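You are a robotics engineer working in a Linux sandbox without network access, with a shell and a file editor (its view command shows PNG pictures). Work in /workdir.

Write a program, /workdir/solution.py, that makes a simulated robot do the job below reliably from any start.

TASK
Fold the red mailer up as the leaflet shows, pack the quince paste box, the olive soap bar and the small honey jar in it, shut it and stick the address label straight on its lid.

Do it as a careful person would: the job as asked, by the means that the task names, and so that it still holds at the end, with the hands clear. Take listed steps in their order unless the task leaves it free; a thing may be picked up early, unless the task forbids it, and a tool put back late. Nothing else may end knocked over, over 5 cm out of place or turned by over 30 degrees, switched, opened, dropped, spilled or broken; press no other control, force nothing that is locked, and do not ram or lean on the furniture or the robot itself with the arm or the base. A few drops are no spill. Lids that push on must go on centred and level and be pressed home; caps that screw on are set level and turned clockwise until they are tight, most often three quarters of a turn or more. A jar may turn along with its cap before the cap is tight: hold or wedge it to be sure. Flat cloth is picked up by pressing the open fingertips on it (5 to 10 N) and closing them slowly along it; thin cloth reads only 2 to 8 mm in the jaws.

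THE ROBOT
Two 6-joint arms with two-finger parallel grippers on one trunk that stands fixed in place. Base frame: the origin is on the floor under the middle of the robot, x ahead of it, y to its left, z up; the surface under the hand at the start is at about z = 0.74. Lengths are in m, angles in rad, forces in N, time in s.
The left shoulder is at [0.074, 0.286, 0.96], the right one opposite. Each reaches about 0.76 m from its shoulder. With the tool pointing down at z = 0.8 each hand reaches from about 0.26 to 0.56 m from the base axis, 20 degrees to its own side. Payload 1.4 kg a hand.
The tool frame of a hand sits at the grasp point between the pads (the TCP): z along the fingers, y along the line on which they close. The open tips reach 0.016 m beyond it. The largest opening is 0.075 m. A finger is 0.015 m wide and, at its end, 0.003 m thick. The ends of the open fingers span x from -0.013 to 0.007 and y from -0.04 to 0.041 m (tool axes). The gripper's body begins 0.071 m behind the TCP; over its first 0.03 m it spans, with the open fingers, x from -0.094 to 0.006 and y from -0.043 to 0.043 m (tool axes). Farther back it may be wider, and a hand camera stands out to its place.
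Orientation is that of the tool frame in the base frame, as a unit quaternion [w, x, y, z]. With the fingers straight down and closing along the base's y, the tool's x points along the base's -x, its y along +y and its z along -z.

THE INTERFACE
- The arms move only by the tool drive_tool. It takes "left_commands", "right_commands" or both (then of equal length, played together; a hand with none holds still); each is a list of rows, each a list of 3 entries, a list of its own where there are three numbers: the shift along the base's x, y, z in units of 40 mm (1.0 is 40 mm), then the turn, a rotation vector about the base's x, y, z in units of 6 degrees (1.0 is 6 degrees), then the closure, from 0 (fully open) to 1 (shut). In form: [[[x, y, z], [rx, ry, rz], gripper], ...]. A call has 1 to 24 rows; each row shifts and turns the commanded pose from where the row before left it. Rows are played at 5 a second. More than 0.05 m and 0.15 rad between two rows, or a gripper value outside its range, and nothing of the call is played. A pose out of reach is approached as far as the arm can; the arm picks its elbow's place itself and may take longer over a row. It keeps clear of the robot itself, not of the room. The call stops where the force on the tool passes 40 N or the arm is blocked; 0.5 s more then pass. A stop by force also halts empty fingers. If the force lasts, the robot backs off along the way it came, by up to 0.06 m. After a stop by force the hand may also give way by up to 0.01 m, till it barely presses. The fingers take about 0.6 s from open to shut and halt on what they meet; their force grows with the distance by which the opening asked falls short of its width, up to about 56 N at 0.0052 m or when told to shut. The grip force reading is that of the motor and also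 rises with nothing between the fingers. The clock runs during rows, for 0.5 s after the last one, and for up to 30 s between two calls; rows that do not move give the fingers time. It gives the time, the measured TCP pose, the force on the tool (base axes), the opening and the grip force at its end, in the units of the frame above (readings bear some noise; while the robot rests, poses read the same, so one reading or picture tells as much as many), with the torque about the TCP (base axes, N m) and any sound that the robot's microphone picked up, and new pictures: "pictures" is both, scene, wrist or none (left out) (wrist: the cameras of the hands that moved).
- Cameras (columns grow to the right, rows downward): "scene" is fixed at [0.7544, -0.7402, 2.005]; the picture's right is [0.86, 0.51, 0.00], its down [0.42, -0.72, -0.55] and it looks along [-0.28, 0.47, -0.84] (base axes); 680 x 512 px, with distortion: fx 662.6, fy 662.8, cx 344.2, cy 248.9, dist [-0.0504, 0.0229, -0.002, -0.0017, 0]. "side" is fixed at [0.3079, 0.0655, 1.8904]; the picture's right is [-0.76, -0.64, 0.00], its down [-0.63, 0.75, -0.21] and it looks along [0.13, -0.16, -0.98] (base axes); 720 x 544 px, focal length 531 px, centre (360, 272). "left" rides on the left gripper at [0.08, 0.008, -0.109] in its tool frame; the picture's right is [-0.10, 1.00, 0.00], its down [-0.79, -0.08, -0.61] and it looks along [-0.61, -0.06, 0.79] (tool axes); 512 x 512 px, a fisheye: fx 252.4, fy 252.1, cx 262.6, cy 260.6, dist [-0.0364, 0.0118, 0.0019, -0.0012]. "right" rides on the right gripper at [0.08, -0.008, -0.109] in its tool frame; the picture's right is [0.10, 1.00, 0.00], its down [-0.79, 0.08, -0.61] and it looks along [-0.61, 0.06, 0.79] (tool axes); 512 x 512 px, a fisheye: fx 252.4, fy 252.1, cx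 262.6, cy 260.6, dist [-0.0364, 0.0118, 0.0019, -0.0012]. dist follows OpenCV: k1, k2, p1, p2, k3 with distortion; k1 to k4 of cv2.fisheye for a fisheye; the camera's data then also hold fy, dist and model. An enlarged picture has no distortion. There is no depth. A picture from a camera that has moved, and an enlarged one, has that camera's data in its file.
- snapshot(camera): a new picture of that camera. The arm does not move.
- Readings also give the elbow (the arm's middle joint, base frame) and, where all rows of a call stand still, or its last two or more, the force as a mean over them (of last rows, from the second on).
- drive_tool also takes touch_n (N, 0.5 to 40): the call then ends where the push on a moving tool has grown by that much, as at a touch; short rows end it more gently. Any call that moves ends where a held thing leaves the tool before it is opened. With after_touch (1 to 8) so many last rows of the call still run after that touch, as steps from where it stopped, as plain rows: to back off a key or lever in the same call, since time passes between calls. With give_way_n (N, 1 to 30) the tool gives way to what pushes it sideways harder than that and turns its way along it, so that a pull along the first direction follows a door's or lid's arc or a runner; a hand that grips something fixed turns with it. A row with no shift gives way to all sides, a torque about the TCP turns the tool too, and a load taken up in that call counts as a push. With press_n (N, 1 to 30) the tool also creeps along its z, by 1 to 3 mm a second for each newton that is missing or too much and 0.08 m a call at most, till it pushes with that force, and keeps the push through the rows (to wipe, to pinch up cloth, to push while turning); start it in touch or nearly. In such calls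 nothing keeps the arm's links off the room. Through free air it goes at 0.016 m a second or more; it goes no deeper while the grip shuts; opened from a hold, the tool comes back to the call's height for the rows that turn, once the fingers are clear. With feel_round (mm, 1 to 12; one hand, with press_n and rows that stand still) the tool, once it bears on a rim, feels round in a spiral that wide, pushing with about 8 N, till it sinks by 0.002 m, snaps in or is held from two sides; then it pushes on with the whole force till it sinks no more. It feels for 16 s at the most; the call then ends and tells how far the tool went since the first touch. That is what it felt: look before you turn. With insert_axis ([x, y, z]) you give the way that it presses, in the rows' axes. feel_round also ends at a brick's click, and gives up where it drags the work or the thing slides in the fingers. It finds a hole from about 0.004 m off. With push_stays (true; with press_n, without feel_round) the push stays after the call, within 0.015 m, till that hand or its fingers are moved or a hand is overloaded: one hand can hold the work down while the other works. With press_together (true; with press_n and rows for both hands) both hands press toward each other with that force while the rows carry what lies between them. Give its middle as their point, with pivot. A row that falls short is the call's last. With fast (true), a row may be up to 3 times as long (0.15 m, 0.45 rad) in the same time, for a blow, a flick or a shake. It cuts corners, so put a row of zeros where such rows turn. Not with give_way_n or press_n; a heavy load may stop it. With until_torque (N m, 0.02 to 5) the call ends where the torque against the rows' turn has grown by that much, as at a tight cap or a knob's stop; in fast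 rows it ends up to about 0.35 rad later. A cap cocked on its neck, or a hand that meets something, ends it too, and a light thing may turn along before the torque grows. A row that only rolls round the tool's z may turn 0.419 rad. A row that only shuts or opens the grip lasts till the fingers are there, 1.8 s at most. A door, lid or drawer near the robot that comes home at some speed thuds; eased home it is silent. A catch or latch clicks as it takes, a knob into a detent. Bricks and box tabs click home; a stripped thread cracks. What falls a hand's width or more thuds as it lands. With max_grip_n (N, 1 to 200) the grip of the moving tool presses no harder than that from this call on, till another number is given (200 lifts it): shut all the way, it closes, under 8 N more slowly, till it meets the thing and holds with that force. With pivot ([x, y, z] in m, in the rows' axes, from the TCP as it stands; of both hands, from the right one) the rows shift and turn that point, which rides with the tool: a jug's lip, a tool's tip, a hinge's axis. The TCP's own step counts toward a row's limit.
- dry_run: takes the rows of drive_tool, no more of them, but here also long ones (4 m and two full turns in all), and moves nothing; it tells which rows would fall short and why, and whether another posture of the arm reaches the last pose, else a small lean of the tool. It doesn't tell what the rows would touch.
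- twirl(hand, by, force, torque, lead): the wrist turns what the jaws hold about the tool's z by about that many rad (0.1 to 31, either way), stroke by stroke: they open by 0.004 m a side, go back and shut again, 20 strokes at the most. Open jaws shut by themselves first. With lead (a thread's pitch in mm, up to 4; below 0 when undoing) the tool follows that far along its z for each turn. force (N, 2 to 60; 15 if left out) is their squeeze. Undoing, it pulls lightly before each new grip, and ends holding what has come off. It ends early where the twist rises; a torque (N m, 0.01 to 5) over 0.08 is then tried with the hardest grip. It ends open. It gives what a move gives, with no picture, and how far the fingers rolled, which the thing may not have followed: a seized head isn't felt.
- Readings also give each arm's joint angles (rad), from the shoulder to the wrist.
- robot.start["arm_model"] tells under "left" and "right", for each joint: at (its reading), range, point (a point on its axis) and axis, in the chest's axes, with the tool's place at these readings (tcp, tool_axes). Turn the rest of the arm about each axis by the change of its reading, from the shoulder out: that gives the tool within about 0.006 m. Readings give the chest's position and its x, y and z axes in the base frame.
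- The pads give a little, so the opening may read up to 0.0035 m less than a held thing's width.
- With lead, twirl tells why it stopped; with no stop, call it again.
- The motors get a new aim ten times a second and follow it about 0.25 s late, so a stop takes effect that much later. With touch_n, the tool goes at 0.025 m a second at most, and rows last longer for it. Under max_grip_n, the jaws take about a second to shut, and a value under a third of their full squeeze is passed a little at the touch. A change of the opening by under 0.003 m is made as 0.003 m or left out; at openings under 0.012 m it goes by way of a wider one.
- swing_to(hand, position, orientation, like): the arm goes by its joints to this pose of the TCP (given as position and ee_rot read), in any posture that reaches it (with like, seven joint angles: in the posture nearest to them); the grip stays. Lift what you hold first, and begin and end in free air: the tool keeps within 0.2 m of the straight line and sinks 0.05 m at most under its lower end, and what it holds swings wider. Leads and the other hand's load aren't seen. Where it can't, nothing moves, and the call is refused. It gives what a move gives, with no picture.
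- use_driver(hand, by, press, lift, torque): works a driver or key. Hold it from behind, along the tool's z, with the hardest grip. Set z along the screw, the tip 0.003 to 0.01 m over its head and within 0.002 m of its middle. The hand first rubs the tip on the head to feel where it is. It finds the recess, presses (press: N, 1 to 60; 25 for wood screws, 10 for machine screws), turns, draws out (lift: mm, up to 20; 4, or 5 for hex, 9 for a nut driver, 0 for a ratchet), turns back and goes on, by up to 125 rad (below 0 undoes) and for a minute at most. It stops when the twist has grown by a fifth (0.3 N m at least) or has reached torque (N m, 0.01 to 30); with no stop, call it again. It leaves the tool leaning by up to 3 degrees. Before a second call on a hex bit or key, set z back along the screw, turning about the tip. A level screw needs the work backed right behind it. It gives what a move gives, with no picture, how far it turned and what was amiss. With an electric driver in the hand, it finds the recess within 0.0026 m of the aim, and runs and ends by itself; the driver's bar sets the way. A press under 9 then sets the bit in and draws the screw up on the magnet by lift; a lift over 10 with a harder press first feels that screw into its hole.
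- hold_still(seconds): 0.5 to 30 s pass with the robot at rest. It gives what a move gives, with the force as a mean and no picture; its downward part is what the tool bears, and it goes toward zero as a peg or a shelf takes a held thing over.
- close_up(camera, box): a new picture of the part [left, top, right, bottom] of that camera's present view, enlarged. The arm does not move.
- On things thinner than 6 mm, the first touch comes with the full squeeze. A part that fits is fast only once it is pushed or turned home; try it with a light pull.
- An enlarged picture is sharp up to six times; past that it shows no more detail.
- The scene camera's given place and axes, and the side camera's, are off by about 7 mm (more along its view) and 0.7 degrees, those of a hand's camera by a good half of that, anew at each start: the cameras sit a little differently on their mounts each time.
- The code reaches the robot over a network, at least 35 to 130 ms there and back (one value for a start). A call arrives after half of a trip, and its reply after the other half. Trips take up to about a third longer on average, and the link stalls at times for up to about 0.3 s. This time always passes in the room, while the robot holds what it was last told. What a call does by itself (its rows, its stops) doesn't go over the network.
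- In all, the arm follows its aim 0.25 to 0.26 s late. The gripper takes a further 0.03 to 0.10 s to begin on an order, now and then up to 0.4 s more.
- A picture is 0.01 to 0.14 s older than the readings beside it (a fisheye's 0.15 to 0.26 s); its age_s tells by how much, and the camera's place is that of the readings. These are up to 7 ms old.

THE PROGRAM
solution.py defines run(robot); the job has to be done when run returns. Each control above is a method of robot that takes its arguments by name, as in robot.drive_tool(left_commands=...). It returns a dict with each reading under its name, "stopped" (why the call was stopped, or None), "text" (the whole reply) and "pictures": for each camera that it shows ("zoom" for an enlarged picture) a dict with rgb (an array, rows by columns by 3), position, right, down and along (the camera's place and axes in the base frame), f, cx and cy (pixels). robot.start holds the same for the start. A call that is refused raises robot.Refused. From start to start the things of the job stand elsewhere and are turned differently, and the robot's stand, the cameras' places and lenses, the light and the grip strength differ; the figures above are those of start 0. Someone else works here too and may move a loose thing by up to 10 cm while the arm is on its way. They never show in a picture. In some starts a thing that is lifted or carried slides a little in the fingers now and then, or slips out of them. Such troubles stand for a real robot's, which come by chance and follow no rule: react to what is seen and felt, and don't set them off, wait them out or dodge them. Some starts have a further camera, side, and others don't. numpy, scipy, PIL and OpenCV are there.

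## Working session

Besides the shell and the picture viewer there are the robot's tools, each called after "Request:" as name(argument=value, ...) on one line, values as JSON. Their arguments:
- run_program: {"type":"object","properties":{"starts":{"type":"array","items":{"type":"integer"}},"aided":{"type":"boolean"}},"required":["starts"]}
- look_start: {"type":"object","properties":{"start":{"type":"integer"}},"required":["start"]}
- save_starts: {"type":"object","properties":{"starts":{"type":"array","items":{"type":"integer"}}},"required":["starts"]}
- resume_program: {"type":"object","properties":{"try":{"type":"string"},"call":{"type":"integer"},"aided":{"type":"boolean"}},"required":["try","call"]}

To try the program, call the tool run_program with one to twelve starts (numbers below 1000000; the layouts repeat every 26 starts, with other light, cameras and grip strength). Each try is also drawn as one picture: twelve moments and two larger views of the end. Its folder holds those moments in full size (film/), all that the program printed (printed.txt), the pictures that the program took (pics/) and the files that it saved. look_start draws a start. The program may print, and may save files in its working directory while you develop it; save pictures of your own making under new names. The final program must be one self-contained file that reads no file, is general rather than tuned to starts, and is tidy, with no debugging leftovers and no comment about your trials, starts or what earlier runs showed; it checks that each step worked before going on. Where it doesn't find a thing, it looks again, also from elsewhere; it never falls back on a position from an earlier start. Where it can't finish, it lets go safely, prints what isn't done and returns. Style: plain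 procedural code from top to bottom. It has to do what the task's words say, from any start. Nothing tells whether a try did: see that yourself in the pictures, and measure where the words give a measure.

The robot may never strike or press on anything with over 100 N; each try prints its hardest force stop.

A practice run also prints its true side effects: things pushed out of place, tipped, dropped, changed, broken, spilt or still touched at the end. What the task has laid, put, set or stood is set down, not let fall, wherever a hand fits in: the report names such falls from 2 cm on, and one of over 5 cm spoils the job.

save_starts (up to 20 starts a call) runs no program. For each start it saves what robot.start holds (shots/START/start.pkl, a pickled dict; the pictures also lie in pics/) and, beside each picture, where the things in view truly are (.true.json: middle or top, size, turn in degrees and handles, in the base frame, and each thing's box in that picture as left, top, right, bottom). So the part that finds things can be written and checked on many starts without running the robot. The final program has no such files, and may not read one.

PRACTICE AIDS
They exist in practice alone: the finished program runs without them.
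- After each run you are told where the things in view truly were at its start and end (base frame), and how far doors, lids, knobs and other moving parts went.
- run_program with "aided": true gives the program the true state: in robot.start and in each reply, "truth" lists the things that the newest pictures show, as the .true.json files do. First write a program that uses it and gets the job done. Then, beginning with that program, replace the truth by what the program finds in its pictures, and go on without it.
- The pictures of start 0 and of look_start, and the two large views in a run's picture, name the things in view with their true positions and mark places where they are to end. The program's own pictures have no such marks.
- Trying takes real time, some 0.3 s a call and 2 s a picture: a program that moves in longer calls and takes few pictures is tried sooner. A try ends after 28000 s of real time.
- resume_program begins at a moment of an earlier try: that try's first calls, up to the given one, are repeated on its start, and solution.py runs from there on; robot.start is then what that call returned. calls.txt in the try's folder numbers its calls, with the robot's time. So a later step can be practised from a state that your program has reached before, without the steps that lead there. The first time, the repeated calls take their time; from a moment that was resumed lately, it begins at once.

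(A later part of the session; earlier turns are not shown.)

```bash
cd /workdir; cat dev/fold.py
```

```text
from dbg import *
MM=1e-3
def spot(x,y,z=0.0):
    B,o=S['box']; return o+B@vec(x,y,z)*MM
def held(yaw=0.0,lean=0.0,roll=0.0):
    return S['box'][0]@down(yaw,lean,roll)
def way(x,y,z=0.0): return S['box'][0]@vec(x,y,z)
def box_frame(x,y,yaw): return about(Z,yaw),vec(x,y,TABLE)
def box_pose():
    B,o=S['box']; return vec(o[0],o[1],np.degrees(np.arctan2(B[1,0],B[0,0])))
PIV={'front wall':(0,-61.5),'back wall':(0,61.5),'left outer wall':(-98.3,0),'right outer wall':(98.3,0)}
def true_box():
    T=S['robot'].truth; m=T['red mailer']; n=m['n']; yaw=[m['yaw']]; c=np.array(m['centre'][:2])
    if all(k in T and T[k]['n']==n for k in('left outer wall','right outer wall')):
        d=np.array(T['right outer wall']['pivot'])-T['left outer wall']['pivot']; yaw+=[m['yaw']+wrap(np.degrees(np.arctan2(d[1],d[0]))-m['yaw'])]*2
    S['box']=box_frame(*c,np.mean(yaw))
def sb(tag,*h): st(tag,*h,frame=S['box'])
def closure(opening): return 1-opening/75.0
def corner(lean):
    return vec(np.interp(lean,[-4,4],[-0.009,0.006]),0,0.014)

def press_on(hand,x,y,R,opening=0.0,press=16.0,at=TIP,z=3.0,height=60):
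    travel(hand,spot(x,y,height),R,closure(opening),at)
    follow({hand:[way_point(spot(x,y,z+15),at=at),way_point(spot(x,y,z+5),at=at),way_point(spot(x,y,z),at=at),way_point(push=-press*Z,at=at)]})
def let_go(hand,height=0.06,at=TIP):
    p,R=aimed(hand)
    follow({hand:[way_point(push=0*Z,at=at),way_point(p+R@at+height*Z,at=at)]},speed=.12,rest=0)
def drag(hand,target,at=TIP,press=9.0,lean=None):
    B0,o0=S['box']; start=box_pose(); p,R=aimed(hand); rel=B0.T@(p+R@at-o0); Rr=B0.T@R
    d=np.array(target)-start; n=int(max(abs(d[2])/10,np.hypot(*d[:2])/.03))+1; path=[way_point(push=-press*Z,at=at)]
    for t in np.arange(1,n+1)/n:
        B,o=box_frame(*(start+t*d)); path.append(way_point(o+B@rel,B@Rr,push=-press*Z,at=at))
    follow({hand:path},speed=.1); S['box']=B,o

def lift_edge(hand,hinge,out,length,R,top=38,grip_n=9,press=20):
    side=np.sign(R[:,1]@out); axis=cross(out,Z); opening=min(length+0.010,0.075); gap=(opening-length)/2
    end=corner(np.degrees(np.arcsin(-R[2,0])))
    inner=end-side*(opening/2+0.0015)*Y
    pin=hinge-out*(gap+0.0015)+0.003*Z
    R0=about(axis,-2.3)@R
    travel(hand,pin+0.05*Z,R0,closure(opening/MM),inner)
    follow({hand:[way_point(pin+0.008*Z,at=inner)]},speed=.1); settle(hand)
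    follow({hand:[way_point(pin,at=inner),way_point(push=-press*Z,at=inner+side*0.008*Y)]},speed=.04)
    inner=inner+side*gap/2*Y
    follow({hand:[way_point(pin,R0,1,at=inner)]},rest=3,max_grip_n=grip_n)
    follow({hand:[way_point(pin,about(axis,a)@R,push=-press*Z,at=inner) for a in (10,25,top)]},speed=.12); brief('rolled',hand)
    w=width(hand)
    follow({hand:[way_point(pin,about(axis,16)@R,push=-press*Z,at=inner),way_point(pin+0.002*Z,push=0*Z,at=inner)]},speed=.15)
    follow({hand:[way_point(grip=0,at=inner),way_point(pin+0.02*Z,at=inner),way_point(pin+0.06*Z,R,at=inner)]},speed=.12,max_grip_n=200,rest=0)
    return w
def arc(hinge,out,r,a,R,moment=0.0,off=4.5,grip=1):
    t=np.radians(a); along=out*np.cos(t)+Z*np.sin(t); normal=Z*np.cos(t)-out*np.sin(t)
    p=hinge+0.0015*Z+(along*r-normal*off)*MM
    p[2]=max(p[2],TABLE+0.004)
    return way_point(p,R,grip,normal*moment/(r*MM))


def reach(hand,p,R,at=TIP):
    arm=S[hand]; seed=arm['at'].copy()
    d=p[:2]-arm['points'][0][:2]
    seed[:]=np.arctan2(d[1],d[0])*arm['axes'][0][2],0.5,1.4,1.2,1.57,0
    q,miss=solve_joints(arm,p-R@at,R,seed)
    return q if miss<1e-3 else None
def route(hand,p,R,grip=None,at=TIP):
    arm=S[hand]; q=reach(hand,p,R,at); p0,R0=aimed(hand); p0=p0+R0@at
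    if q is None: q=solve_joints(arm,p-R@at,R)[0]; raise Trouble(f'unreachable {hand} {p*1000}')
    n=int(np.abs(q-arm['aim']).max()/0.4)+1
    return [way_point(p0+t*(p-p0),true_chain(arm,arm['aim']+t*(q-arm['aim']))[1] if t<1 else R,grip,0*Z,at) for t in np.arange(1,n+1)/n]
def travel(hand,p,R,grip=None,at=TIP,**options):
    return follow({hand:route(hand,p,R,grip,at)},speed=.22,rest=0,**options)
def azimuth(hand,p):
    d=p[:2]-S[hand]['points'][0][:2]; return np.degrees(np.arctan2(d[1],d[0]))
def outward(hand,p,least=0.0):
    d=p[:2]-S[hand]['points'][0][:2]
    lean=np.clip((np.linalg.norm(d)-0.39)/0.0042,least,45)
    return down(azimuth(hand,p),lean),corner(lean)
OTHER=dict(left='right',right='left')
SIDE=dict(left=1,right=-1)
MIDDLE=vec(0,55,0)
CATCHES=[((205,-56.2),(0,1)),((128,158),(-.82,.57)),((82,266),(-1,0)),((-140,113),(.48,-.87)),((-205,56.2),(0,-1)),((-151.5,-90),(1,0)),((112,-121),(0,1))]
def balls(hand,q):
    p,R,points,_=true_chain(S[hand],q)
    on_tool=np.array([(-44,0,-90),(-25,0,-40),(-2,0,6),(80,0,-115),(-64,65,-45),(-64,-65,-45)])*MM
    return np.vstack([p+on_tool@R.T,points[3:],np.linspace(points[3],points[2],6)[1:]]),vec(30,18,5,28,10,10,62,47,50,30,30,30,30,45)*MM
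def clearance(hand,q,other=None):
    a,ra=balls(hand,q); b,rb=balls(OTHER[hand],S[OTHER[hand]]['aim'] if other is None else other)
    return (np.linalg.norm(a[:,None]-b,axis=2)-ra[:,None]-rb).min()
def stroke_plan(hand,pivot,holder,point,inward,spin):
    """How far this hand can turn the blank by pulling one point of its rim round"""
    path=[]
    if (point-0.015*inward)[0]<0.345: return path
    for a in np.linspace(0,spin,int(abs(spin)/7)+2):
        T=about(Z,a); p=pivot+T@(point-0.005*inward-pivot); R,at=outward(hand,p)
        q=reach(hand,p+0.01*Z,R,at)
        if p[0]<0.27 or q is None or clearance(hand,q,holder)<0.025 or (T@inward)@R[:,0]<-0.5: break
        path.append((a,p,R,T@inward))
    return path
def turn_blank(spin):
    pivot=spot(*MIDDLE); m=vec(np.sign(spin),1,1); hand='left' if spin>0 else 'right'
    R,at=outward(OTHER[hand],pivot,30); holder=reach(OTHER[hand],pivot,R,at)
    path=max([stroke_plan(hand,pivot,holder,spot(*(vec(x,y,0)*m)),way(*(vec(u,v,0)*m)),spin) for (x,y),(u,v) in CATCHES],key=len)
    print('stroke',hand,path[-1][0],path[0][1]*1000,path[-1][1]*1000)
    press_on(OTHER[hand],*MIDDLE[:2],R,0,4,at)
    _,p,Rp,inward=path[0]
    travel(hand,p-0.012*inward+0.06*Z,Rp,1)
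    follow({hand:[way_point(p-0.012*inward+0.010*Z),way_point(p-0.012*inward+0.002*Z,push=-2*Z)]},speed=.1); sb('down',hand)
    follow({hand:[way_point(p+0.002*Z,R_,push=u*2-2*Z) for a,p,R_,u in path]},speed=.1); sb('pushed',hand,OTHER[hand])
    follow({hand:[way_point(tip(hand)-0.01*path[-1][3]+0.01*Z,push=0*Z),way_point(path[-1][1]+0.07*Z)],
            OTHER[hand]:[way_point(push=0*Z,at=at),way_point(pivot+0.07*Z,at=at)]},speed=.15,rest=0)
    stow(*HANDS)
def shift_blank(move_by):
    c=spot(*MIDDLE,)+0.003*Z; hand='left' if c[1]+move_by[1]/2>0 else 'right'
    end=c+1.4*move_by; R,at=outward(hand,max(c,end,key=lambda p:np.linalg.norm(p[:2]-S[hand]['points'][0][:2])))
    press_on(hand,*MIDDLE[:2],R,0,4,at)
    follow({hand:[way_point(push=2.2*unit(move_by)-4*Z,at=at),way_point(end,at=at)]},speed=.08); sb('shifted',hand)
    follow({hand:[way_point(tip(hand,at),push=0*Z,at=at),way_point(tip(hand,at)+0.06*Z,at=at)]},rest=0)
    stow(hand)
def stow(*hands):
    follow({hand:route(hand,vec(.33,.3*SIDE[hand],.9),down(0)) for hand in hands},speed=.25,rest=0)
def place_blank(x,y,yaw):
    for i in range(8):
        true_box(); spin=wrap(yaw-box_pose()[2]); B,o=box_frame(x,y,yaw); d=o+B@MIDDLE*MM-spot(*MIDDLE); print('place',box_pose()*[1000,1000,1],d*1000)
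        if np.linalg.norm(d)>(.015 if abs(spin)<5 else .03): shift_blank(d)
        elif abs(spin)>=5: turn_blank(spin)
        else: return
def brief(tag,hand):
    B,o=S['box']; print(tag,(B.T@(tip(hand)-o)*1000).round().astype(int),'e',(B.T@(pose(hand)[0]-aimed(hand)[0])*1000).round().astype(int),'w%.0f'%(width(hand)*1000),angles(),f'MISS{S["miss"]*1000:.0f}' if S.get('miss',0)>1e-3 else ''); S['miss']=0
OUT=dict(left=-1,right=1)
def at_side(hand,s,y,z): return spot(OUT[hand]*s,y,z)
def mirrored(hand,yaw=0,lean=0,roll=0): return held(90+OUT[hand]*yaw,lean,OUT[hand]*roll)
def holder_point(hand,z,press=0.0,s=52,y=-4):
    return way_point(at_side(hand,s,y,z),mirrored(hand,-18,30,7),1,-press*Z,corner(30))
def hold_base(hand,press=14):
    w=holder_point(hand,110,s=62,y=-20); travel(hand,w['p'],w['R'],1,w['at'])
    follow({hand:[holder_point(hand,40,y=-8),holder_point(hand,12),holder_point(hand,5),holder_point(hand,5,press)]})
def leave_base(hand):
    follow({hand:[holder_point(hand,5),holder_point(hand,40,y=-8),holder_point(hand,110,s=62,y=-20),holder_point(hand,130,s=170,y=-25)]},speed=.15,rest=0)
def ear_point(hand,end,e,attitude,push=0,off=0,r=37,h=25,wall=86):
    t,w=np.radians([e,wall]); up=vec(0,end*np.cos(w),np.sin(w)); inward=vec(0,-end*np.sin(w),np.cos(w))
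    along=X*np.cos(t)+inward*np.sin(t); n=inward*np.cos(t)-X*np.sin(t)
    p=vec(95,end*61.5,1.5)+h*up+r*along-(off+6)*n
    return way_point(at_side(hand,*p),mirrored(hand,*attitude),1,way(OUT[hand]*n[0],*n[1:])*push)
def ear_paths(hand,top=150):
    E=lambda *a,**k: ear_point(hand,*a,**k)
    W=lambda s,y,z,attitude: way_point(at_side(hand,s,y,z),mirrored(hand,*attitude),1,0*Z)
    front=[W(135,-128,95,(-42,0,45)),W(118,-126,27,(-42,0,45)),E(-1,-30,(-45,0,45)),E(-1,-5,(-45,0,43)),E(-1,25,(-42,0,40),.3),E(-1,60,(-25,0,40),.5),E(-1,90,(-15,3,42),1),E(-1,120,(-10,5,37),1),E(-1,top,(-8,6,33),1)]
    over=[E(-1,120,(-10,5,37)),E(-1,90,(-12,5,42),off=8),W(135,-15,50,(-8,8,42)),W(175,0,70,(-5,15,45)),W(185,126,70,(-5,24,50))]
    back=[W(120,125,28,(-5,22,50)),E(1,-30,(-5,16,48)),E(1,-5,(-2,13,46)),E(1,25,(-2,8,42),.3),E(1,60,(-12,3,42),.5),E(1,90,(-25,0,43),1),E(1,120,(-40,3,42),1),E(1,top+9,(-52,5,42),1)]
    out=[E(1,120,(-40,0,42)),E(1,90,(-25,0,45),off=8),W(135,5,60,(-20,5,42)),W(200,0,95,(0,15,45))]
    return front,over,back,out
def fold_ears(hand):
    front,over,back,out=ear_paths(hand)
    travel(hand,front[0]['p'],front[0]['R'],1)
    follow({hand:front[:2]+front[1:]},speed=.12,rest=12); brief('front',hand)
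    follow({hand:over+back[:1]},speed=.18,rest=0)
    follow({hand:back},speed=.12,rest=12); brief('back',hand)
    follow({hand:out},speed=.18,rest=0); brief('rel',hand)
def heading(degrees): return vec(np.cos(np.radians(degrees)),np.sin(np.radians(degrees)))
def side_point(outer,top,inner,r,off=4.5):
    n=heading(outer+top+inner+90)
    return vec(98.3,1.5)+63*heading(outer)+6.7*heading(outer+top)+r*heading(outer+top+inner)-off*n,n
def fork(hand,s,z,opening,lean,roll,push=(0,0),y=-3):
    at=corner(lean)+OUT[hand]*opening/2*MM*Y
    return way_point(at_side(hand,s,y,z),mirrored(hand,0,lean,roll),closure(opening),way(OUT[hand]*push[0],0,push[1]),at)
def curl_point(outer,curl,r,off):
    top=np.interp(curl,[0,60,180],[0,12,90]); return side_point(outer,top,curl-top,r,off)
def straddle(hand,outer,curl,r,d,lean=25):
    p,n=curl_point(outer,curl,r,2.5); m=heading(outer+90); q=vec(98.3,1.5)+d*heading(outer)-3.0*m
    inner=(45+1.0*curl)/r; arm=(p-(98.3,1.5))@heading(outer+curl)
    support=max(0,(170-inner*arm)/d); gap=q-p
    return fork(hand,*p,np.linalg.norm(gap),lean,np.clip(np.degrees(np.arctan2(-gap[1],gap[0])),6,58),inner*n+support*m)
def side_paths(hand):
    F=lambda *a,**k: fork(hand,*a,**k)
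    under=[F(241,4,0,15,45),F(220,4,0,15,45)]
    lift=[F(*curl_point(o,c,r,4.5)[0],w,25,roll,curl_point(o,c,r,4.5)[1]*m) for o,c,r,w,roll,m in[(8,20,48,0,50,.5),(25,28,40,0,55,1.2),(45,34,39,0,55,1.2),(65,36,39,0,48,1.3),(66,36,39,64,48,1.3)]]
    curl=[straddle(hand,*x) for x in[(82,40,41,45),(92,52,42,45),(92,75,42,42),(91,100,42,40),(90,125,41,37),(89,150,40,33),(89,168,38,29)]]
    return under,lift,curl
def carry(x,y,yaw):
    stow('right')
    travel('left',spot(0,-61.5,100),held(0,15),closure(40)); follow({'left':[way_point(spot(0,-61.5,33))]},speed=.1); settle('left')
    move('left',grip=1,max_grip_n=15,rest=3); brief('pinch','left')
    start=box_pose(); d=vec(x,y,yaw)-start; path=[]
    for t in np.linspace(0,1,10)[1:]:
        S['box']=box_frame(*(start+t*d)); path.append(way_point(spot(0,-61.5,33),held(0,15)))
    follow({'left':path},speed=.15); settle('left'); brief('turned','left')
    move('left',grip=closure(30),max_grip_n=200); move('left',spot(0,-70,120)); true_box()
    stow('left')
def lift_sides():
    for hand in HANDS:
        lift_edge(hand,at_side(hand,168,-5,0),way(OUT[hand],0),.0603,mirrored(hand,0,30)); true_box()
        travel(hand,at_side(hand,200,-20,120),mirrored(hand,0,20,30),1)
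def roll_side(hand):
    under,lift,curl=side_paths(hand); o=OTHER[hand]
    w=fork(hand,250,50,0,15,45); travel(hand,w['p'],w['R'],1,w['at']); follow({hand:[fork(hand,243,12,0,15,45)]},speed=.15,rest=0)
    follow({hand:under},speed=.05,rest=0)
    follow({hand:lift[:-1]},speed=.12,rest=0); brief('lift',hand)
    lag=0*Z
    for w in lift[-1:]+curl:
        follow({hand:[{**w,'p':w['p']+lag}]},speed=.07,late=True)
        e=tip(hand,w['at'])-w['p']; lag=np.clip(lag-0.7*e,-.015,.015); brief(f"curl {(S['box'][0].T@e*1000).round()}",hand)
def lid_chain(B,lid,tk,d,roll,m=0):
    p=vec(61.5,1.5)+63*heading(B)+119.7*heading(B+lid)+(55.7-d)*heading(B+lid+tk); n=heading(B+lid+tk+90); p=p-4.5*n
    return way_point(spot(0,p[0],max(p[1],4)),held(0,0,-roll),1,way(0,*n)*m)
def wall_angle(hand,hinge,out):
    d=tip(hand)-hinge-0.0015*Z; return np.degrees(np.arctan2(d[2],d@out)+0.0045/np.hypot(d[2],d@out))
def overbend(hand,hinge,out,R,top):
    a=top-6
    for i in range(6):
        follow({hand:[arc(hinge,out,52,a,R,.75)]},speed=.08,rest=5)
        now=wall_angle(hand,hinge,out); print('  bend',round(a),round(now),angles().split('box')[0]); a=min(a+0.7*max(0,top-now),top+25)
def back_wall():
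    press_on('right',0,-42,held(0,0,52),z=5)
    h,u=spot(0,61.5),way(0,1)
    P=lambda r,a,roll,m=0: arc(h,u,r,a,held(0,0,-roll),m)
    follow({'left':[way_point(spot(0,315,50),held(0,0,-45),1),P(250,3,45)]},speed=.15,rest=0)
    follow({'left':[P(248,0,45),P(230,0,45)]},speed=.05,rest=0)
    follow({'left':[lid_chain(*x) for x in[(5,5,20,14,52,.5),(15,13,22,28,60,1),(35,28,20,28,60,1.5),(55,43,20,28,60,2),(68,53,20,28,55,2)]]},speed=.12,rest=0); brief('s1','left')
    follow({'left':[lid_chain(*x) for x in[(55,43,20,28,60),(35,28,20,28,65),(20,15,18,28,65)]]+[P(130,16,65)]},speed=.2,rest=0)
    follow({'left':[P(52,18,65),P(52,40,65,.15),P(52,65,60,.25),P(52,90,50,.35),P(52,110,42,.5),P(52,130,35,.6)]},speed=.1,rest=0)
    overbend('left',h,u,held(0,0,-30),166)
    follow({'left':[P(52,115,40),P(52,90,50),P(52,60,60),P(100,40,60)]},speed=.15,rest=0); brief('rel','left')
    let_go('right',.03); true_box()
    travel('right',spot(25,-140,50),held(0,0,45),1)
def front_wall():
    follow({'left':[way_point(spot(-40,200,110),held(0,10,-45)),way_point(spot(-150,170,210),held(0,25,-10)),way_point(spot(-150,-25,210),held(0,25,10)),way_point(spot(-50,-20,70))]},speed=.22,rest=0)
    press_on('left',-50,20,held(0,25,12),at=corner(25),height=30); brief('hold','left')
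    h,u=spot(25,-61.5),way(0,-1)
    P=lambda r,a,roll,m=0: arc(h,u,r,a,held(0,0,roll),m)
    follow({'right':[way_point(spot(25,-140,50),held(0,0,45),1),P(75,10,45)]},speed=.15,rest=0)
    follow({'right':[P(73,0,45),P(54,0,45)]},speed=.05,rest=0)
    follow({'right':[P(53,20,50,.1),P(52,40,55,.15),P(52,65,55,.25),P(52,90,55,.3),P(52,110,55,.4),P(52,130,55,.45)]},speed=.1,rest=0)
    overbend('right',h,u,held(0,0,50),170)
    follow({'right':[P(52,120,50),P(52,90,50),P(60,60,45),P(100,60,45)]},speed=.15,rest=0); brief('rel','right')
    follow({'left':[way_point(push=0*Z),way_point(spot(-50,10,25)),way_point(spot(-50,-10,110))]},speed=.15,rest=0); true_box()
def seat_ears(hand):
    travel(hand,at_side(hand,95,0,100),mirrored(hand,0,30,5),closure(45))
    for end,R in((1,mirrored(hand,0,30,5)),(-1,mirrored(hand,0,15,12))):
        P=lambda y,z,opening=None,push=0*Z: way_point(at_side(hand,95,end*y,z),R,opening if opening is None else closure(opening),push)
        follow({hand:[P(30,65),P(30,40)]},speed=.1,rest=0)
        follow({hand:[P(30,40,0)]},rest=3,max_grip_n=6); brief('ear',hand)
        follow({hand:[P(24,29,push=way(0,-end,-4))]},speed=.04,rest=10); brief('seated',hand)
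        follow({hand:[P(24,29,45)]},speed=.05,rest=2,max_grip_n=200); brief('open',hand)
    follow({hand:[P(10,100)]},speed=.15,rest=0)
def clicks(): return sum(l.count('click') for l in S['reading']['text'].split('\n') if l.startswith('heard'))
def lock_side(hand):
    F=lambda *a,**k: fork(hand,*a,**k)
    follow({hand:[F(68,36,34,25,6),F(68,5,34,25,4,(0,-8))],OTHER[hand]:[holder_point(OTHER[hand],5,9)]},speed=.05,rest=2); brief('low',hand)
    follow({hand:[F(70,5,32,25,4),F(90,5,9,25,0),way_point(grip=1)]},speed=.05,rest=4); brief('foot',hand)
    follow({hand:[F(87,5,16,25,0),F(87,22,16,25,0)]},speed=.05,rest=1); brief('up',hand)
    move(hand,grip=1,rest=4); brief('full',hand)
    follow({hand:[way_point(push=-16*Z)]},rest=6,max_grip_n=7); brief('drag',hand)
    follow({hand:[way_point(push=0*Z),way_point(grip=closure(26))]},rest=2,max_grip_n=200)
    R=mirrored(hand,0,25,0); P=lambda z,push=0,g=None: way_point(at_side(hand,93,0,z),R,g,-push*Z,corner(25))
    follow({hand:[P(20),P(85)]},speed=.1,rest=0); follow({hand:[P(80,0,1)]},rest=3); brief('over',hand)
    follow({hand:[P(67),P(67,20)]},speed=.05,rest=3); brief('press',hand)
    follow({hand:[P(67),P(110)]},speed=.1,rest=0)
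```

```bash
cd /workdir; cat dev/shut.py; cat dev/dbg.py; cat solution.py
```

```text
from fold import *
SLOTS={'quince paste box':('left',(-43,4),90,32,45,18,8),'olive soap bar':('left',(26,-18),0,10,42,18,8),'small honey jar':('right',(36,28),90,40,44,38,14)}
def margin(hand,p,R,at=TIP):
    q=reach(hand,p,R,at); return -1 if q is None else np.minimum(q-S[hand]['low'],S[hand]['high']-q).min()
def pack(name,centre,yaw):
    hand,(x,y),slot_yaw,lean,wide,tall,grip_n=SLOTS[name]; at=corner(lean); z=max(4,tall-24)*MM
    p=vec(*centre[:2],TABLE+z)
    yaws=[yaw,yaw+180] if tall<30 else [azimuth(hand,p)]
    R=max([down(a,lean) for a in yaws],key=lambda R:margin(hand,p,R,at)); p=p-R[:,0]*vec(1,1,0)*-0.004
    travel(hand,p+.08*Z,R,0,at); follow({hand:[way_point(p+.03*Z,at=at)]},rest=0); settle(hand)
    follow({hand:[way_point(p,at=at)]},speed=.06); follow({hand:[way_point(grip=1,at=at)]},rest=4,max_grip_n=grip_n); brief('grip',hand)
    follow({hand:[way_point(p+.10*Z,at=at)]},rest=0,carrying=True)
    R=held(slot_yaw,lean); p=spot(x,y,3)+z*Z-R[:,0]*vec(1,1,0)*-0.004
    travel(hand,at_side(hand,225,-35,115),R,at=at,carrying=True)
    follow({hand:[way_point(spot(x,min(y,0)-10,110),at=at)]},speed=.15,rest=0,carrying=True)
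    follow({hand:[way_point(p+.06*Z,at=at),way_point(p+.03*Z,at=at)]},speed=.08,rest=0,carrying=True); settle(hand)
    follow({hand:[way_point(p,at=at),way_point(push=-1.5*Z,at=at)]},speed=.04,rest=2); brief('set',hand)
    follow({hand:[way_point(grip=closure(wide+8),push=0*Z,at=at)]},rest=2,max_grip_n=200)
    follow({hand:[way_point(p+.04*Z,at=at),way_point(spot(x,min(y,0)-10,110),at=at),way_point(at_side(hand,225,-35,115),at=at)]},rest=0)
def lid_axes(b):
    """along the lid from its hinge, and its inner normal, at b degrees from shut"""
    return vec(0,*heading(180-b)),vec(0,*heading(270-b))
HINGE=vec(0,62.5,64.5)
def wing_point(hand,b,w,r,d,off=0):
    along,inner=lid_axes(b); c,s=heading(w); out=c*X+s*inner; normal=c*inner-s*X
    return HINGE+87*X+r*along+d*out-off*normal,along,out,normal
def side_way(hand,v): return way(OUT[hand]*v[0],*v[1:])
def go_to(points): follow({h:route(h,w['p'],w['R'],w['grip'],w['at']) for h,w in points.items()},speed=.22,rest=0)
def wing_pinch(hand,b,w,opening,back=0,moment=0,slant=50,r=82,d=38):
    p,along,out,normal=wing_point(hand,b,w,r,d); c,s=heading(slant); axis=c*along+s*out
    R=tool_axes(side_way(hand,-axis),side_way(hand,normal))
    if R[:,0]@side_way(hand,out)<0: R=R@about(Z,180)
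    return way_point(at_side(hand,*(p+back*axis)),R,closure(opening),0*Z,twist=moment*cross(side_way(hand,out),side_way(hand,normal)))
def rim_point(hand,s,z,push=(0,0)):
    return way_point(at_side(hand,s,-28,z),mirrored(hand,0,18,55),closure(40),way(OUT[hand]*push[0],0,push[1]),corner(18)+OUT[hand]*20*MM*Y)
def hold_rim(hand):
    go_to({hand:rim_point(hand,150,110)}); follow({hand:[rim_point(hand,90,95),rim_point(hand,86,66),rim_point(hand,82,60),rim_point(hand,82,60,(0,-16))]},speed=.1); brief('hold',hand)
def leave_rim(hand):
    follow({hand:[rim_point(hand,83,61),rim_point(hand,100,85),rim_point(hand,170,110)]},speed=.15,rest=0)
def both(f,steps): return {hand:[f(hand,*x) for x in steps] for hand in HANDS}
def crease_wing(hand,b,top=88):
    W=lambda *a,**k: wing_pinch(hand,*a,**k)
    go_to({hand:W(b,0,55,50)}); follow({hand:[W(b,0,55)]},speed=.1); follow({hand:[W(b,0,0)]},rest=3); brief('pinch',hand)
    follow({hand:[W(top,w,0,0,.2) for w in(15,30,50,70,90,110,122,130)]},speed=.18,rest=15); brief('turned',hand)
    follow({hand:[W(top,w,0) for w in (110,90,74)]},speed=.18,rest=0)
    follow({hand:[W(top,72,30),W(top,70,30,50),W(top,55,30,70)]},speed=.15,rest=0); brief('off',hand)
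def tuck_pinch(hand,b,t,opening,back=0,moment=0,press=0,a=36,x=15,slant=38):
    hinge=HINGE+119.7*lid_axes(b)[0]; out,normal=lid_axes(b-t); c,s=heading(slant); axis=c*out+s*X
    R=tool_axes(side_way(hand,-axis),side_way(hand,normal))
    if R[:,0]@side_way(hand,s*out-c*X)>0: R=R@about(Z,180)
    return way_point(at_side(hand,*(hinge+a*out+x*X+back*axis)),R,closure(opening),-press*Z,twist=moment*way(1,0))
def crease_tuck(hand,b):
    T=lambda *a,**k: tuck_pinch(hand,*a,**k)
    go_to({hand:T(b,13,55,50)}); follow({hand:[T(b,13,55)]},speed=.1); follow({hand:[T(b,13,0)]},rest=3); brief('hold',hand)
    follow({hand:[T(b,t,0,moment=.25) for b,t in((98,25),(101,45),(105,68),(110,90),(116,110))]},speed=.15,rest=15); brief('turned',hand)
    follow({hand:[T(100,80,0),T(88,62,0)]},speed=.15,rest=0)
def lid_fork(hand,b,w=90,push=0,press=0,off=0,up=0):
    c,s=heading(np.interp(b,[25,80],[10,60])); u,v=heading(np.interp(b,[40,80],[44,55]))
    p,along,out,normal=wing_point(hand,b,w,85,39*v,1.5); inner=lid_axes(b)[1]
    R=tool_axes(side_way(hand,-c*(v*X-u*inner)-s*along),side_way(hand,u*X+v*inner))
    if R[:,0]@side_way(hand,along)<0: R=R@about(Z,180)
    low=np.sign(R[:,1]@side_way(hand,X))
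    return way_point(at_side(hand,*(p+off*X-up*inner)),R,closure(40),side_way(hand,press*inner-push*X),TIP+low*20*MM*Y)
def lower_lid():
    T=lambda *a,**k: tuck_pinch('right',*a,**k)
    leave_rim('left'); follow({'right':[T(78,60,0,press=2),T(66,58,0,press=4)]},speed=.12,rest=12); brief('lowered','right')
    follow({'right':[T(77,60,0),T(78,60,40),T(78,60,40,70)]},speed=.15,rest=0); brief('off','right')
def enter_wings(b):
    F=lid_fork
    go_to({h:F(h,b,74,off=45,up=8) for h in HANDS}); follow(both(F,[(b,74,0,0,8,8),(b,74,0,.3,2)]),speed=.08); brief('fork','left')
    for steps in([(b,96,2.5,.5)],[(a,96,2.5,1.5) for a in np.linspace(b,45,4)[1:]],[(35,96,2.5,2),(24,94,2.5,2.5)]):
        follow(both(F,steps),speed=.06,rest=3); brief('wings','left')
    follow(both(F,[(24,90,0,2.5)]),rest=25); brief('wings','left'); follow(both(F,[(35,90,0,0,5,5),(40,90,0,0,45,40)]),speed=.1,rest=0); brief('wings','left')
def back_stop(y=70,z=52,push=0,s=10):
    return way_point(spot(s,y,z),held(180,50,5),1,way(0,-push),corner(38))
def tuck_push(b,t,a,opening,off=0,push=0,x=-8):
    out,normal=lid_axes(b-t); p=HINGE+119.7*lid_axes(b)[0]+a*out-(2+off)*normal+x*X
    return way_point(spot(*p),held(0,28,30),closure(opening),way(*(push*unit(HINGE+x*X-p))),corner(28)-opening/2*MM*Y)
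def lid_push(b,opening,roll,press=0,up=0,x=-8):
    along,inner=lid_axes(b)
    return way_point(spot(*(HINGE+92*along-(1.5+up)*inner+x*X)),held(0,28,roll),closure(opening),way(*(press*inner)),corner(28)+opening/2*MM*Y)
def shut_lid(b):
    K=tuck_push
    go_to({'right':back_stop(100,100,s=150)}); follow({'right':[back_stop(90,70),back_stop(80),back_stop(71)]},speed=.1); brief('stop','right')
    go_to({'left':K(b,60,36,48,40,x=-140)}); follow({'left':[K(b,60,36,48,35),K(b,60,36,48,8)]},speed=.12)
    lag=0*Z; B,o=S['box']; stop=back_stop()
    for x in[(b-4,66,37,48,0,.5),(43,78,37,46,0,1.5),(40,90,36,44,0,2.5),(38,101,35,41,0,3),(35,111,33,38,0,3.5),(33,114,32,36,0,3.5),(26,114,32,36,0,3.5),(20,113,32,36,0,3.5),(16,112,32,36,0,3.5)]:
        w=K(*x); follow({'left':[{**w,'p':w['p']+lag}],'right':[{**stop,'push':way(0,-x[-1])}]},speed=.06)
        e=tip('left',w['at'])-w['p']; lag=np.clip(lag-.7*e,-.02,.02); shift=(tip('right',stop['at'])-stop['p'])@B[:,1]
        S['box']=B,o+shift*B[:,1]; brief(f'tuck {B.T@e*1000} {shift*1000:.0f}','left')
def press_lid():
    follow({'left':[lid_push(16,40,20,2),lid_push(15,52,3,2.5)],'right':[back_stop(70),back_stop(85)]},speed=.06); brief('free','left')
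    follow({'left':[lid_push(8,60,3,4)],'right':[back_stop(95,90)]},speed=.06); brief('half','left')
    follow({'left':[lid_push(0,70,3,6),lid_push(0,70,3,14)]},speed=.06,rest=25); brief('pressed','left')
    follow({'left':[lid_push(0,70,3),lid_push(0,70,3,0,70)]},speed=.1,rest=15); brief('done','left')
    S['reading']=S['robot'].hold_still(seconds=20); brief('later','left')
import pickle, time, copy, os
from core import *
np.set_printoptions(precision=1,suppress=True,linewidth=220)
class Spy:
    def __init__(s,robot,n0=0): s._r=robot; s.n=n0; s.log=[]; s.start=robot.start; s.Refused=robot.Refused; s.truth={}; s.t0=time.time(); s.note(robot.start)
    def note(s,r):
        for t in r.get('truth',[]): s.truth[t['name'].replace('red mailer ','')]=dict(t,n=s.n)
    def __getattr__(s,k):
        f=getattr(s._r,k)
        def g(**a):
            r=f(**a); s.n+=1; s.note(r); r.pop('truth',None)
            s.log.append(dict(n=s.n,call=k,r={x:y for x,y in r.items() if x!='pictures'},arms={h:{x:np.copy(S[h][x]) for x in('aim','sent','way','push','trim')} for h in HANDS if h in S}))
            if r.get('stopped'): print('  !! call',s.n,'stopped',r['stopped'])
            for line in r.get('text','').split('\n'):
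                if 'out of reach' in line and k!='dry_run': print('  !! call',s.n,line[:260])
            for line in r.get('text','').split('\n'):
                if k in('drive_tool','hold_still') and not line.startswith(('left','right','chest','time','stopped')) and line.strip(): print('  ~~ call',s.n,line[:150])
            return r
        return g
def begin(robot,ck=None,n=None):
    if ck:
        d=pickle.load(open(ck,'rb')); S.update(d); S['robot']=Spy(robot,n or d['n']); S['reading']={**S['reading'],**robot.start}
    else:
        S['robot']=Spy(robot); S['reading']=robot.start; S['start']=robot.start
        for h in HANDS: S[h]=new_arm(robot.start,h)
def ck(name):
    d={k:v for k,v in S.items() if k!='robot'}; d['n']=S['robot'].n
    pickle.dump(d,open(f'ck_{name}.pkl','wb')); print(f'== ck {name} call {d["n"]} t={S["reading"].get("time_s")} real={time.time()-S["robot"].t0:.0f}')
def end(): pickle.dump(S['robot'].log,open('log.pkl','wb'))
SH=dict(zip(['front wall','back wall','left front ear','right front ear','left back ear','right back ear','left outer wall','left wall top','left inner wall','right outer wall','right wall top','right inner wall','lid','left lid wing','right lid wing','tuck flap'],'F B lf rf lb rb LO LT LI RO RT RI lid lw rw tk'.split()))
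QUIET={'F':90,'B':90,'lf':90,'rf':90,'lb':90,'rb':90,'LO':90,'RO':90,'LT':92,'RT':92,'LI':87,'RI':87}
def angles():
    T=S['robot'].truth; n=max([t['n'] for t in T.values()]+[0]); s=' '.join(f"{v}={T[k]['now']:.0f}" for k,v in SH.items() if k in T and T[k]['n']==n and abs(T[k]['now'])>0.5 and not(S.get('quiet') and abs(T[k]['now']-QUIET.get(v,999))<4))
    m=T.get('red mailer')
    return s+(f" box{(np.array(m['centre'])*1000).round().astype(int).tolist()} y{m['yaw']:.0f} t{m['tilt']}" if m else '')
def st(tag,*hands,frame=None):
    s=f'[{S["robot"].n}] {tag}:'
    for h in hands:
        p,R=pose(h); a=aimed(h)[0]; B,o=frame if frame else (np.eye(3),np.zeros(3))
        s+=f' {h[0]} {B.T@(tip(h)-o)*1000} e{B.T@(p-a)*1000} r{B.T@np.degrees(turn_of(R@aimed(h)[1].T))} F{B.T@force(h)} w{width(h)*1000:.1f}'
    print(' '.join(s.split()),angles(),f'MISS{S["miss"]*1000:.0f}' if S.get('miss',0)>1e-3 else ''); S['miss']=0
def zoom(cam,p,half):
    c=S['start']['pictures'][cam]; v=np.array(p)-c['position']; z=v@c['along']; u=v@c['right']/z*c['f']+c['cx']; w=v@c['down']/z*c['f']+c['cy']; hw=half/z*c['f']
    H,W=c['rgb'].shape[:2]
    return S['robot'].close_up(camera=cam,box=[max(0,int(u-hw*1.33)),max(0,int(w-hw)),min(W,int(u+hw*1.33)),min(H,int(w+hw))])
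def main(f):
    def run(robot):
        try: f(robot)
        except (Balked,Trouble) as e:
            import traceback; print(''.join(traceback.format_tb(e.__traceback__)[1:3]),repr(e))
        finally: end(); ck('z')
    return run
def setup6(robot):
    begin(robot); E=pickle.load(open('/workdir/dev/err6.pkl','rb'))
    for h in HANDS: S[h]['errors']=E[h]; S[h]['goal']=pose(h)
import sys
sys.path.insert(0,'/workdir/dev')
from shut import *
def beta(): return 90-S['robot'].truth['lid']['now']
@main
def run(robot):
    begin(robot,'/workdir/runs/070_start6/ck_n.pkl'); true_box(); S['quiet']=1
    shut_lid(52); ck('o'); press_lid()
```

```bash
cd /workdir; python3 -c "
import json
t=json.load(open('shots/6/pics/000_scene.true.json'))
for x in (t if isinstance(t,list) else t['things']):
    if 'label' in x['name'] or 'feed' in x['name']: print(json.dumps(x))
"; ls runs/073_start6 runs/073_start6/pics | head -40; cat dev/vis.py
```

```text
{"name": "address label", "centre": [0.532, -0.446, 0.815], "size": [0.06, 0.085, 0.0], "yaw": -114.0, "tilt": 0, "foot_top_z": [0.814, 0.816], "box": [351, 144, 387, 162]}
runs/073_start6:
calls.txt
ck_o.pkl
ck_z.pkl
film
film.png
log.pkl
printed.txt
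solution.py
import numpy as np, cv2
from kin import *
from scipy.ndimage import map_coordinates
HALF=[(0,300),(62,300),(69.7,298.5),(76.1,294.1),(80.5,287.7),(82,280),(82,244.3),(87.5,244.3),(87.5,237),(140.3,218.2),(140.3,177.5),(130,160.3),(116,142.7),(103,132.2),(96,128.8),(87.5,127),(87.5,124.6),(95.3,124.6),(95.3,122),(127.6,119.7),(151.5,106.5),(151.5,70),(147.5,66),(147.5,62.4),(161.5,62.4),(161.5,58.4),(228.3,55),(228.3,-55),(161.5,-58.4),(161.5,-62.4),(147.5,-62.4),(147.5,-66),(151.5,-70),(151.5,-106.5),(127.6,-119.7),(95.3,-122),(95.3,-124.4),(12,-124.4),(0,-124.4)]
OUT=np.array(HALF+[(-x,y) for x,y in HALF[-2:0:-1]])/1000
def samples(step=0.006):
    P=[];N=[]
    for a,b in zip(OUT,np.roll(OUT,-1,0)):
        L=np.linalg.norm(b-a)
        if L<0.012 : continue
        t=(b-a)/L
        for s in np.linspace(0.004,L-0.004,max(1,int(L/step))):
            P.append(a+s*t); N.append([-t[1],t[0]])
    return np.array(P),np.array(N)
def camR(c):
    u,_,v=np.linalg.svd(np.array([c['right'],c['down'],c['along']]).T); return u@v
def proj(c,X):
    """X in camera axes"""
    x,y,z=X[...,0],X[...,1],X[...,2]; k=c.get('dist'); fy=c.get('fy',c['f'])
    if c.get('model')=='fisheye':
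        r=np.hypot(x,y)+1e-12; t=np.arctan2(r,z); t2=t*t
        s=t*(1+t2*(k[0]+t2*(k[1]+t2*(k[2]+t2*k[3]))))/r; a,b=x*s,y*s
    else:
        z=np.maximum(z,1e-3); a,b=x/z,y/z
        if k is not None:
            r2=np.minimum(a*a+b*b,1.5); s=1+r2*(k[0]+r2*(k[1]+r2*k[4]))
            a,b=a*s+2*k[2]*a*b+k[3]*(r2+2*a*a),b*s+k[2]*(r2+2*b*b)+2*k[3]*a*b
    return np.stack([c['f']*a+c['cx'],fy*b+c['cy']],-1)
def redness(rgb):
    f=cv2.GaussianBlur(rgb.astype('f4'),(0,0),0.6)
    return (f[...,0]-2*f[...,1]+f[...,2])/(f.sum(-1)+30),f.sum(-1)/3
def fit_flat(c,Rc,pc,Rm,pm,ranges=(25,15,8,4,3,3),dbg=None):
    """camera pose (Rc,pc) refined so that the blank at (Rm,pm) fits"""
    red,lum=redness(c['rgb']); P,N=samples(); P3=np.c_[P,np.full(len(P),0.0015)]@Rm.T+pm; N3=np.c_[N,np.zeros(len(P))]@Rm.T
    H,W=red.shape
    for rg in ranges:
        X=(P3-pc)@Rc; u=proj(c,X); T3=np.cross(N3,Rm[:,2]); t=proj(c,(P3+T3*1e-3-pc)@Rc)-u
        n=np.c_[t[:,1],-t[:,0]]; n/=np.linalg.norm(n,axis=1)[:,None]; n*=np.sign(((proj(c,(P3+N3*1e-3-pc)@Rc)-u)*n).sum(1))[:,None]
        s=np.arange(-rg-3,rg+3.01,0.5); S=u[:,None]+s[None,:,None]*n[:,None]
        pr=map_coordinates(red,[S[...,1],S[...,0]],order=1,mode='nearest'); pl=map_coordinates(lum,[S[...,1],S[...,0]],order=1,mode='nearest')
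        g=pr[:,4:-8]-pr[:,8:-4]; g=g*(pl[:,12:]>0.62*pl[:,:-12]); k=g.argmax(1); i=np.arange(len(P)); k=np.clip(k,1,g.shape[1]-2)
        a,b_,d=g[i,k-1],g[i,k],g[i,k+1]; off=s[k+6]+0.5*np.clip(0.5*(a-d)/np.minimum(a-2*b_+d,-1e-6),-1,1)
        ok=(b_>0.04)&(u[:,0]>rg)&(u[:,0]<W-rg)&(u[:,1]>rg)&(u[:,1]<H-rg)&(pr[i,k]>0.17)
        tgt=u+off[:,None]*n
        for it in range(4):
            X=(P3-pc)@Rc; u=proj(c,X); r=((tgt-u)*n).sum(1); Jm=np.zeros((len(P),6))
            for j in range(6):
                e=np.zeros(3); e[j%3]=1e-5
                X2=(P3-pc-e)@Rc if j<3 else (P3-pc)@(rotv(e)@Rc)
                Jm[:,j]=((proj(c,X2)-u)*n).sum(1)/1e-5
            sc=max(0.5,rg/6); w=ok/(1+(r/sc)**2)
            A=Jm.T@(Jm*w[:,None])/sc**2+np.diag([1/.02**2]*3+[1/.1**2]*3); dx=np.linalg.solve(A,Jm.T@(w*r)/sc**2)
            pc=pc+dx[:3]; Rc=rotv(dx[3:])@Rc
    if dbg is not None:
        im=cv2.resize(c['rgb'][:,:,::-1],None,fx=2,fy=2)
        for a,o,rr in zip(u,ok,r): cv2.circle(im,(int(a[0]*2+1),int(a[1]*2+1)),1,(0,255,0) if o and abs(rr)<1 else (255,0,0),-1)
        cv2.imwrite(dbg,im)
    return Rc,pc,int((ok&(abs(r)<1)).sum()),float(np.median(np.abs(r[ok]))),np.linalg.inv(A)ls: cannot access 'runs/073_start6/pics': No such file or directory
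```

```bash
cd /workdir; ls start0/pics pics | head -60; cat runs/073_start6/printed.txt | tail -30; ls runs/073_start6/film
```

```text
pics:
f10.png
f11.png
f12.png
f13.png
f14.png
f15.png
f16.png
f17.png
f18.png
f19.png
f21.png
f22.png
f23.png
f24.png
f25.png
f26.png
f27.png
f28.png
f29.png
f30.png
f31.png
f32.png
f33.png
f34.png
f35.png
f36.png
f4.png
f5.png
f6.png
f7.png
f8.png
f9.png
g.png
lay.png
m.png
m2.png
ov0.png
ov12.png
ov16.png
ov4.png
ov8.png
rect.png
s6.png
t.png
z1.png

start0/pics:
000_left.json
000_left.png
000_right.json
000_right.png
000_scene.json
000_scene.png
000_side.json
000_side.png
stop [ 5 69 52] e [ 0 -2 -6] w0 lid=38 lw=87 rw=87 tk=60 box[375, 20, 741] y-94 t0 
tuck [-1.  -2.2 -1.7] -3 [ -2 -34 157] e [-1 -2 -2] w48 lid=42 lw=88 rw=88 tk=69 box[375, 20, 741] y-94 t0 
tuck [-1.3  0.2 -0.3] -3 [ -2 -38 141] e [-2 -1 -2] w45 lid=47 lw=88 rw=88 tk=77 box[375, 20, 741] y-94 t0 
tuck [-2.1  0.8 -0.2] -4 [ -3 -35 129] e [-3 -1 -2] w45 lid=51 lw=88 rw=88 tk=89 box[375, 20, 741] y-94 t0 
tuck [-2.5 -0.7 -1. ] -4 [ -3 -34 120] e [-5 -1 -3] w41 lid=53 lw=88 rw=88 tk=98 box[375, 20, 741] y-94 t0 
tuck [-1.7 -1.  -2.4] -4 [ -3 -31 112] e [-6 -2 -5] w38 lid=57 lw=88 rw=88 tk=109 box[375, 20, 741] y-94 t0 
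tuck [-2.4  0.4  0.7] -4 [ -3 -31 111] e [-8 -2 -3] w36 lid=57 lw=88 rw=88 tk=111 box[375, 20, 741] y-94 t0 
tuck [-2.2  4.   2.5] -4 [ -3 -31 100] e [-9  2 -1] w36 lid=62 lw=88 rw=88 tk=116 box[375, 20, 741] y-94 t0 
tuck [-0.6  4.8  4.2] -4 [ -2 -32  90] e [-9  5  3] w36 lid=69 lw=88 rw=88 tk=117 box[375, 20, 741] y-94 t0 
tuck [0.1 2.2 1.6] -4 [ -1 -35  80] e [-9  6  3] w36 lid=75 lw=89 rw=89 tk=115 box[375, 20, 741] y-94 t0 
== ck o call 331 t=696.5 real=33
free [  1 -48  92] e [2 4 0] w51 lid=74 lw=89 rw=89 tk=102 box[373, 20, 741] y-94 t0 
half [ -2 -62  76] e [-1 -4 -5] w60 lid=85 lw=89 rw=89 tk=94 box[370, 21, 741] y-94 t0 
pressed [ -3 -68  64] e [-2 -4 -4] w69 lid=91 lw=89 rw=89 tk=88 box[370, 21, 741] y-94 t0 
done [ -3 -63 139] e [-2  2  1] w70 lid=91 lw=89 rw=89 tk=88 box[370, 21, 741] y-94 t0 
later [ -1 -62 141] e [0 2 3] w70 lid=91 lw=89 rw=89 tk=88 box[370, 21, 741] y-94 t0 
== ck z call 337 t=734.0 real=69
00_668s.png
01_668s.png
02_668s.png
03_707s.png
04_707s.png
05_707s.png
06_707s.png
07_707s.png
08_707s.png
09_734s.png
10_734s.png
11_734s.png
```

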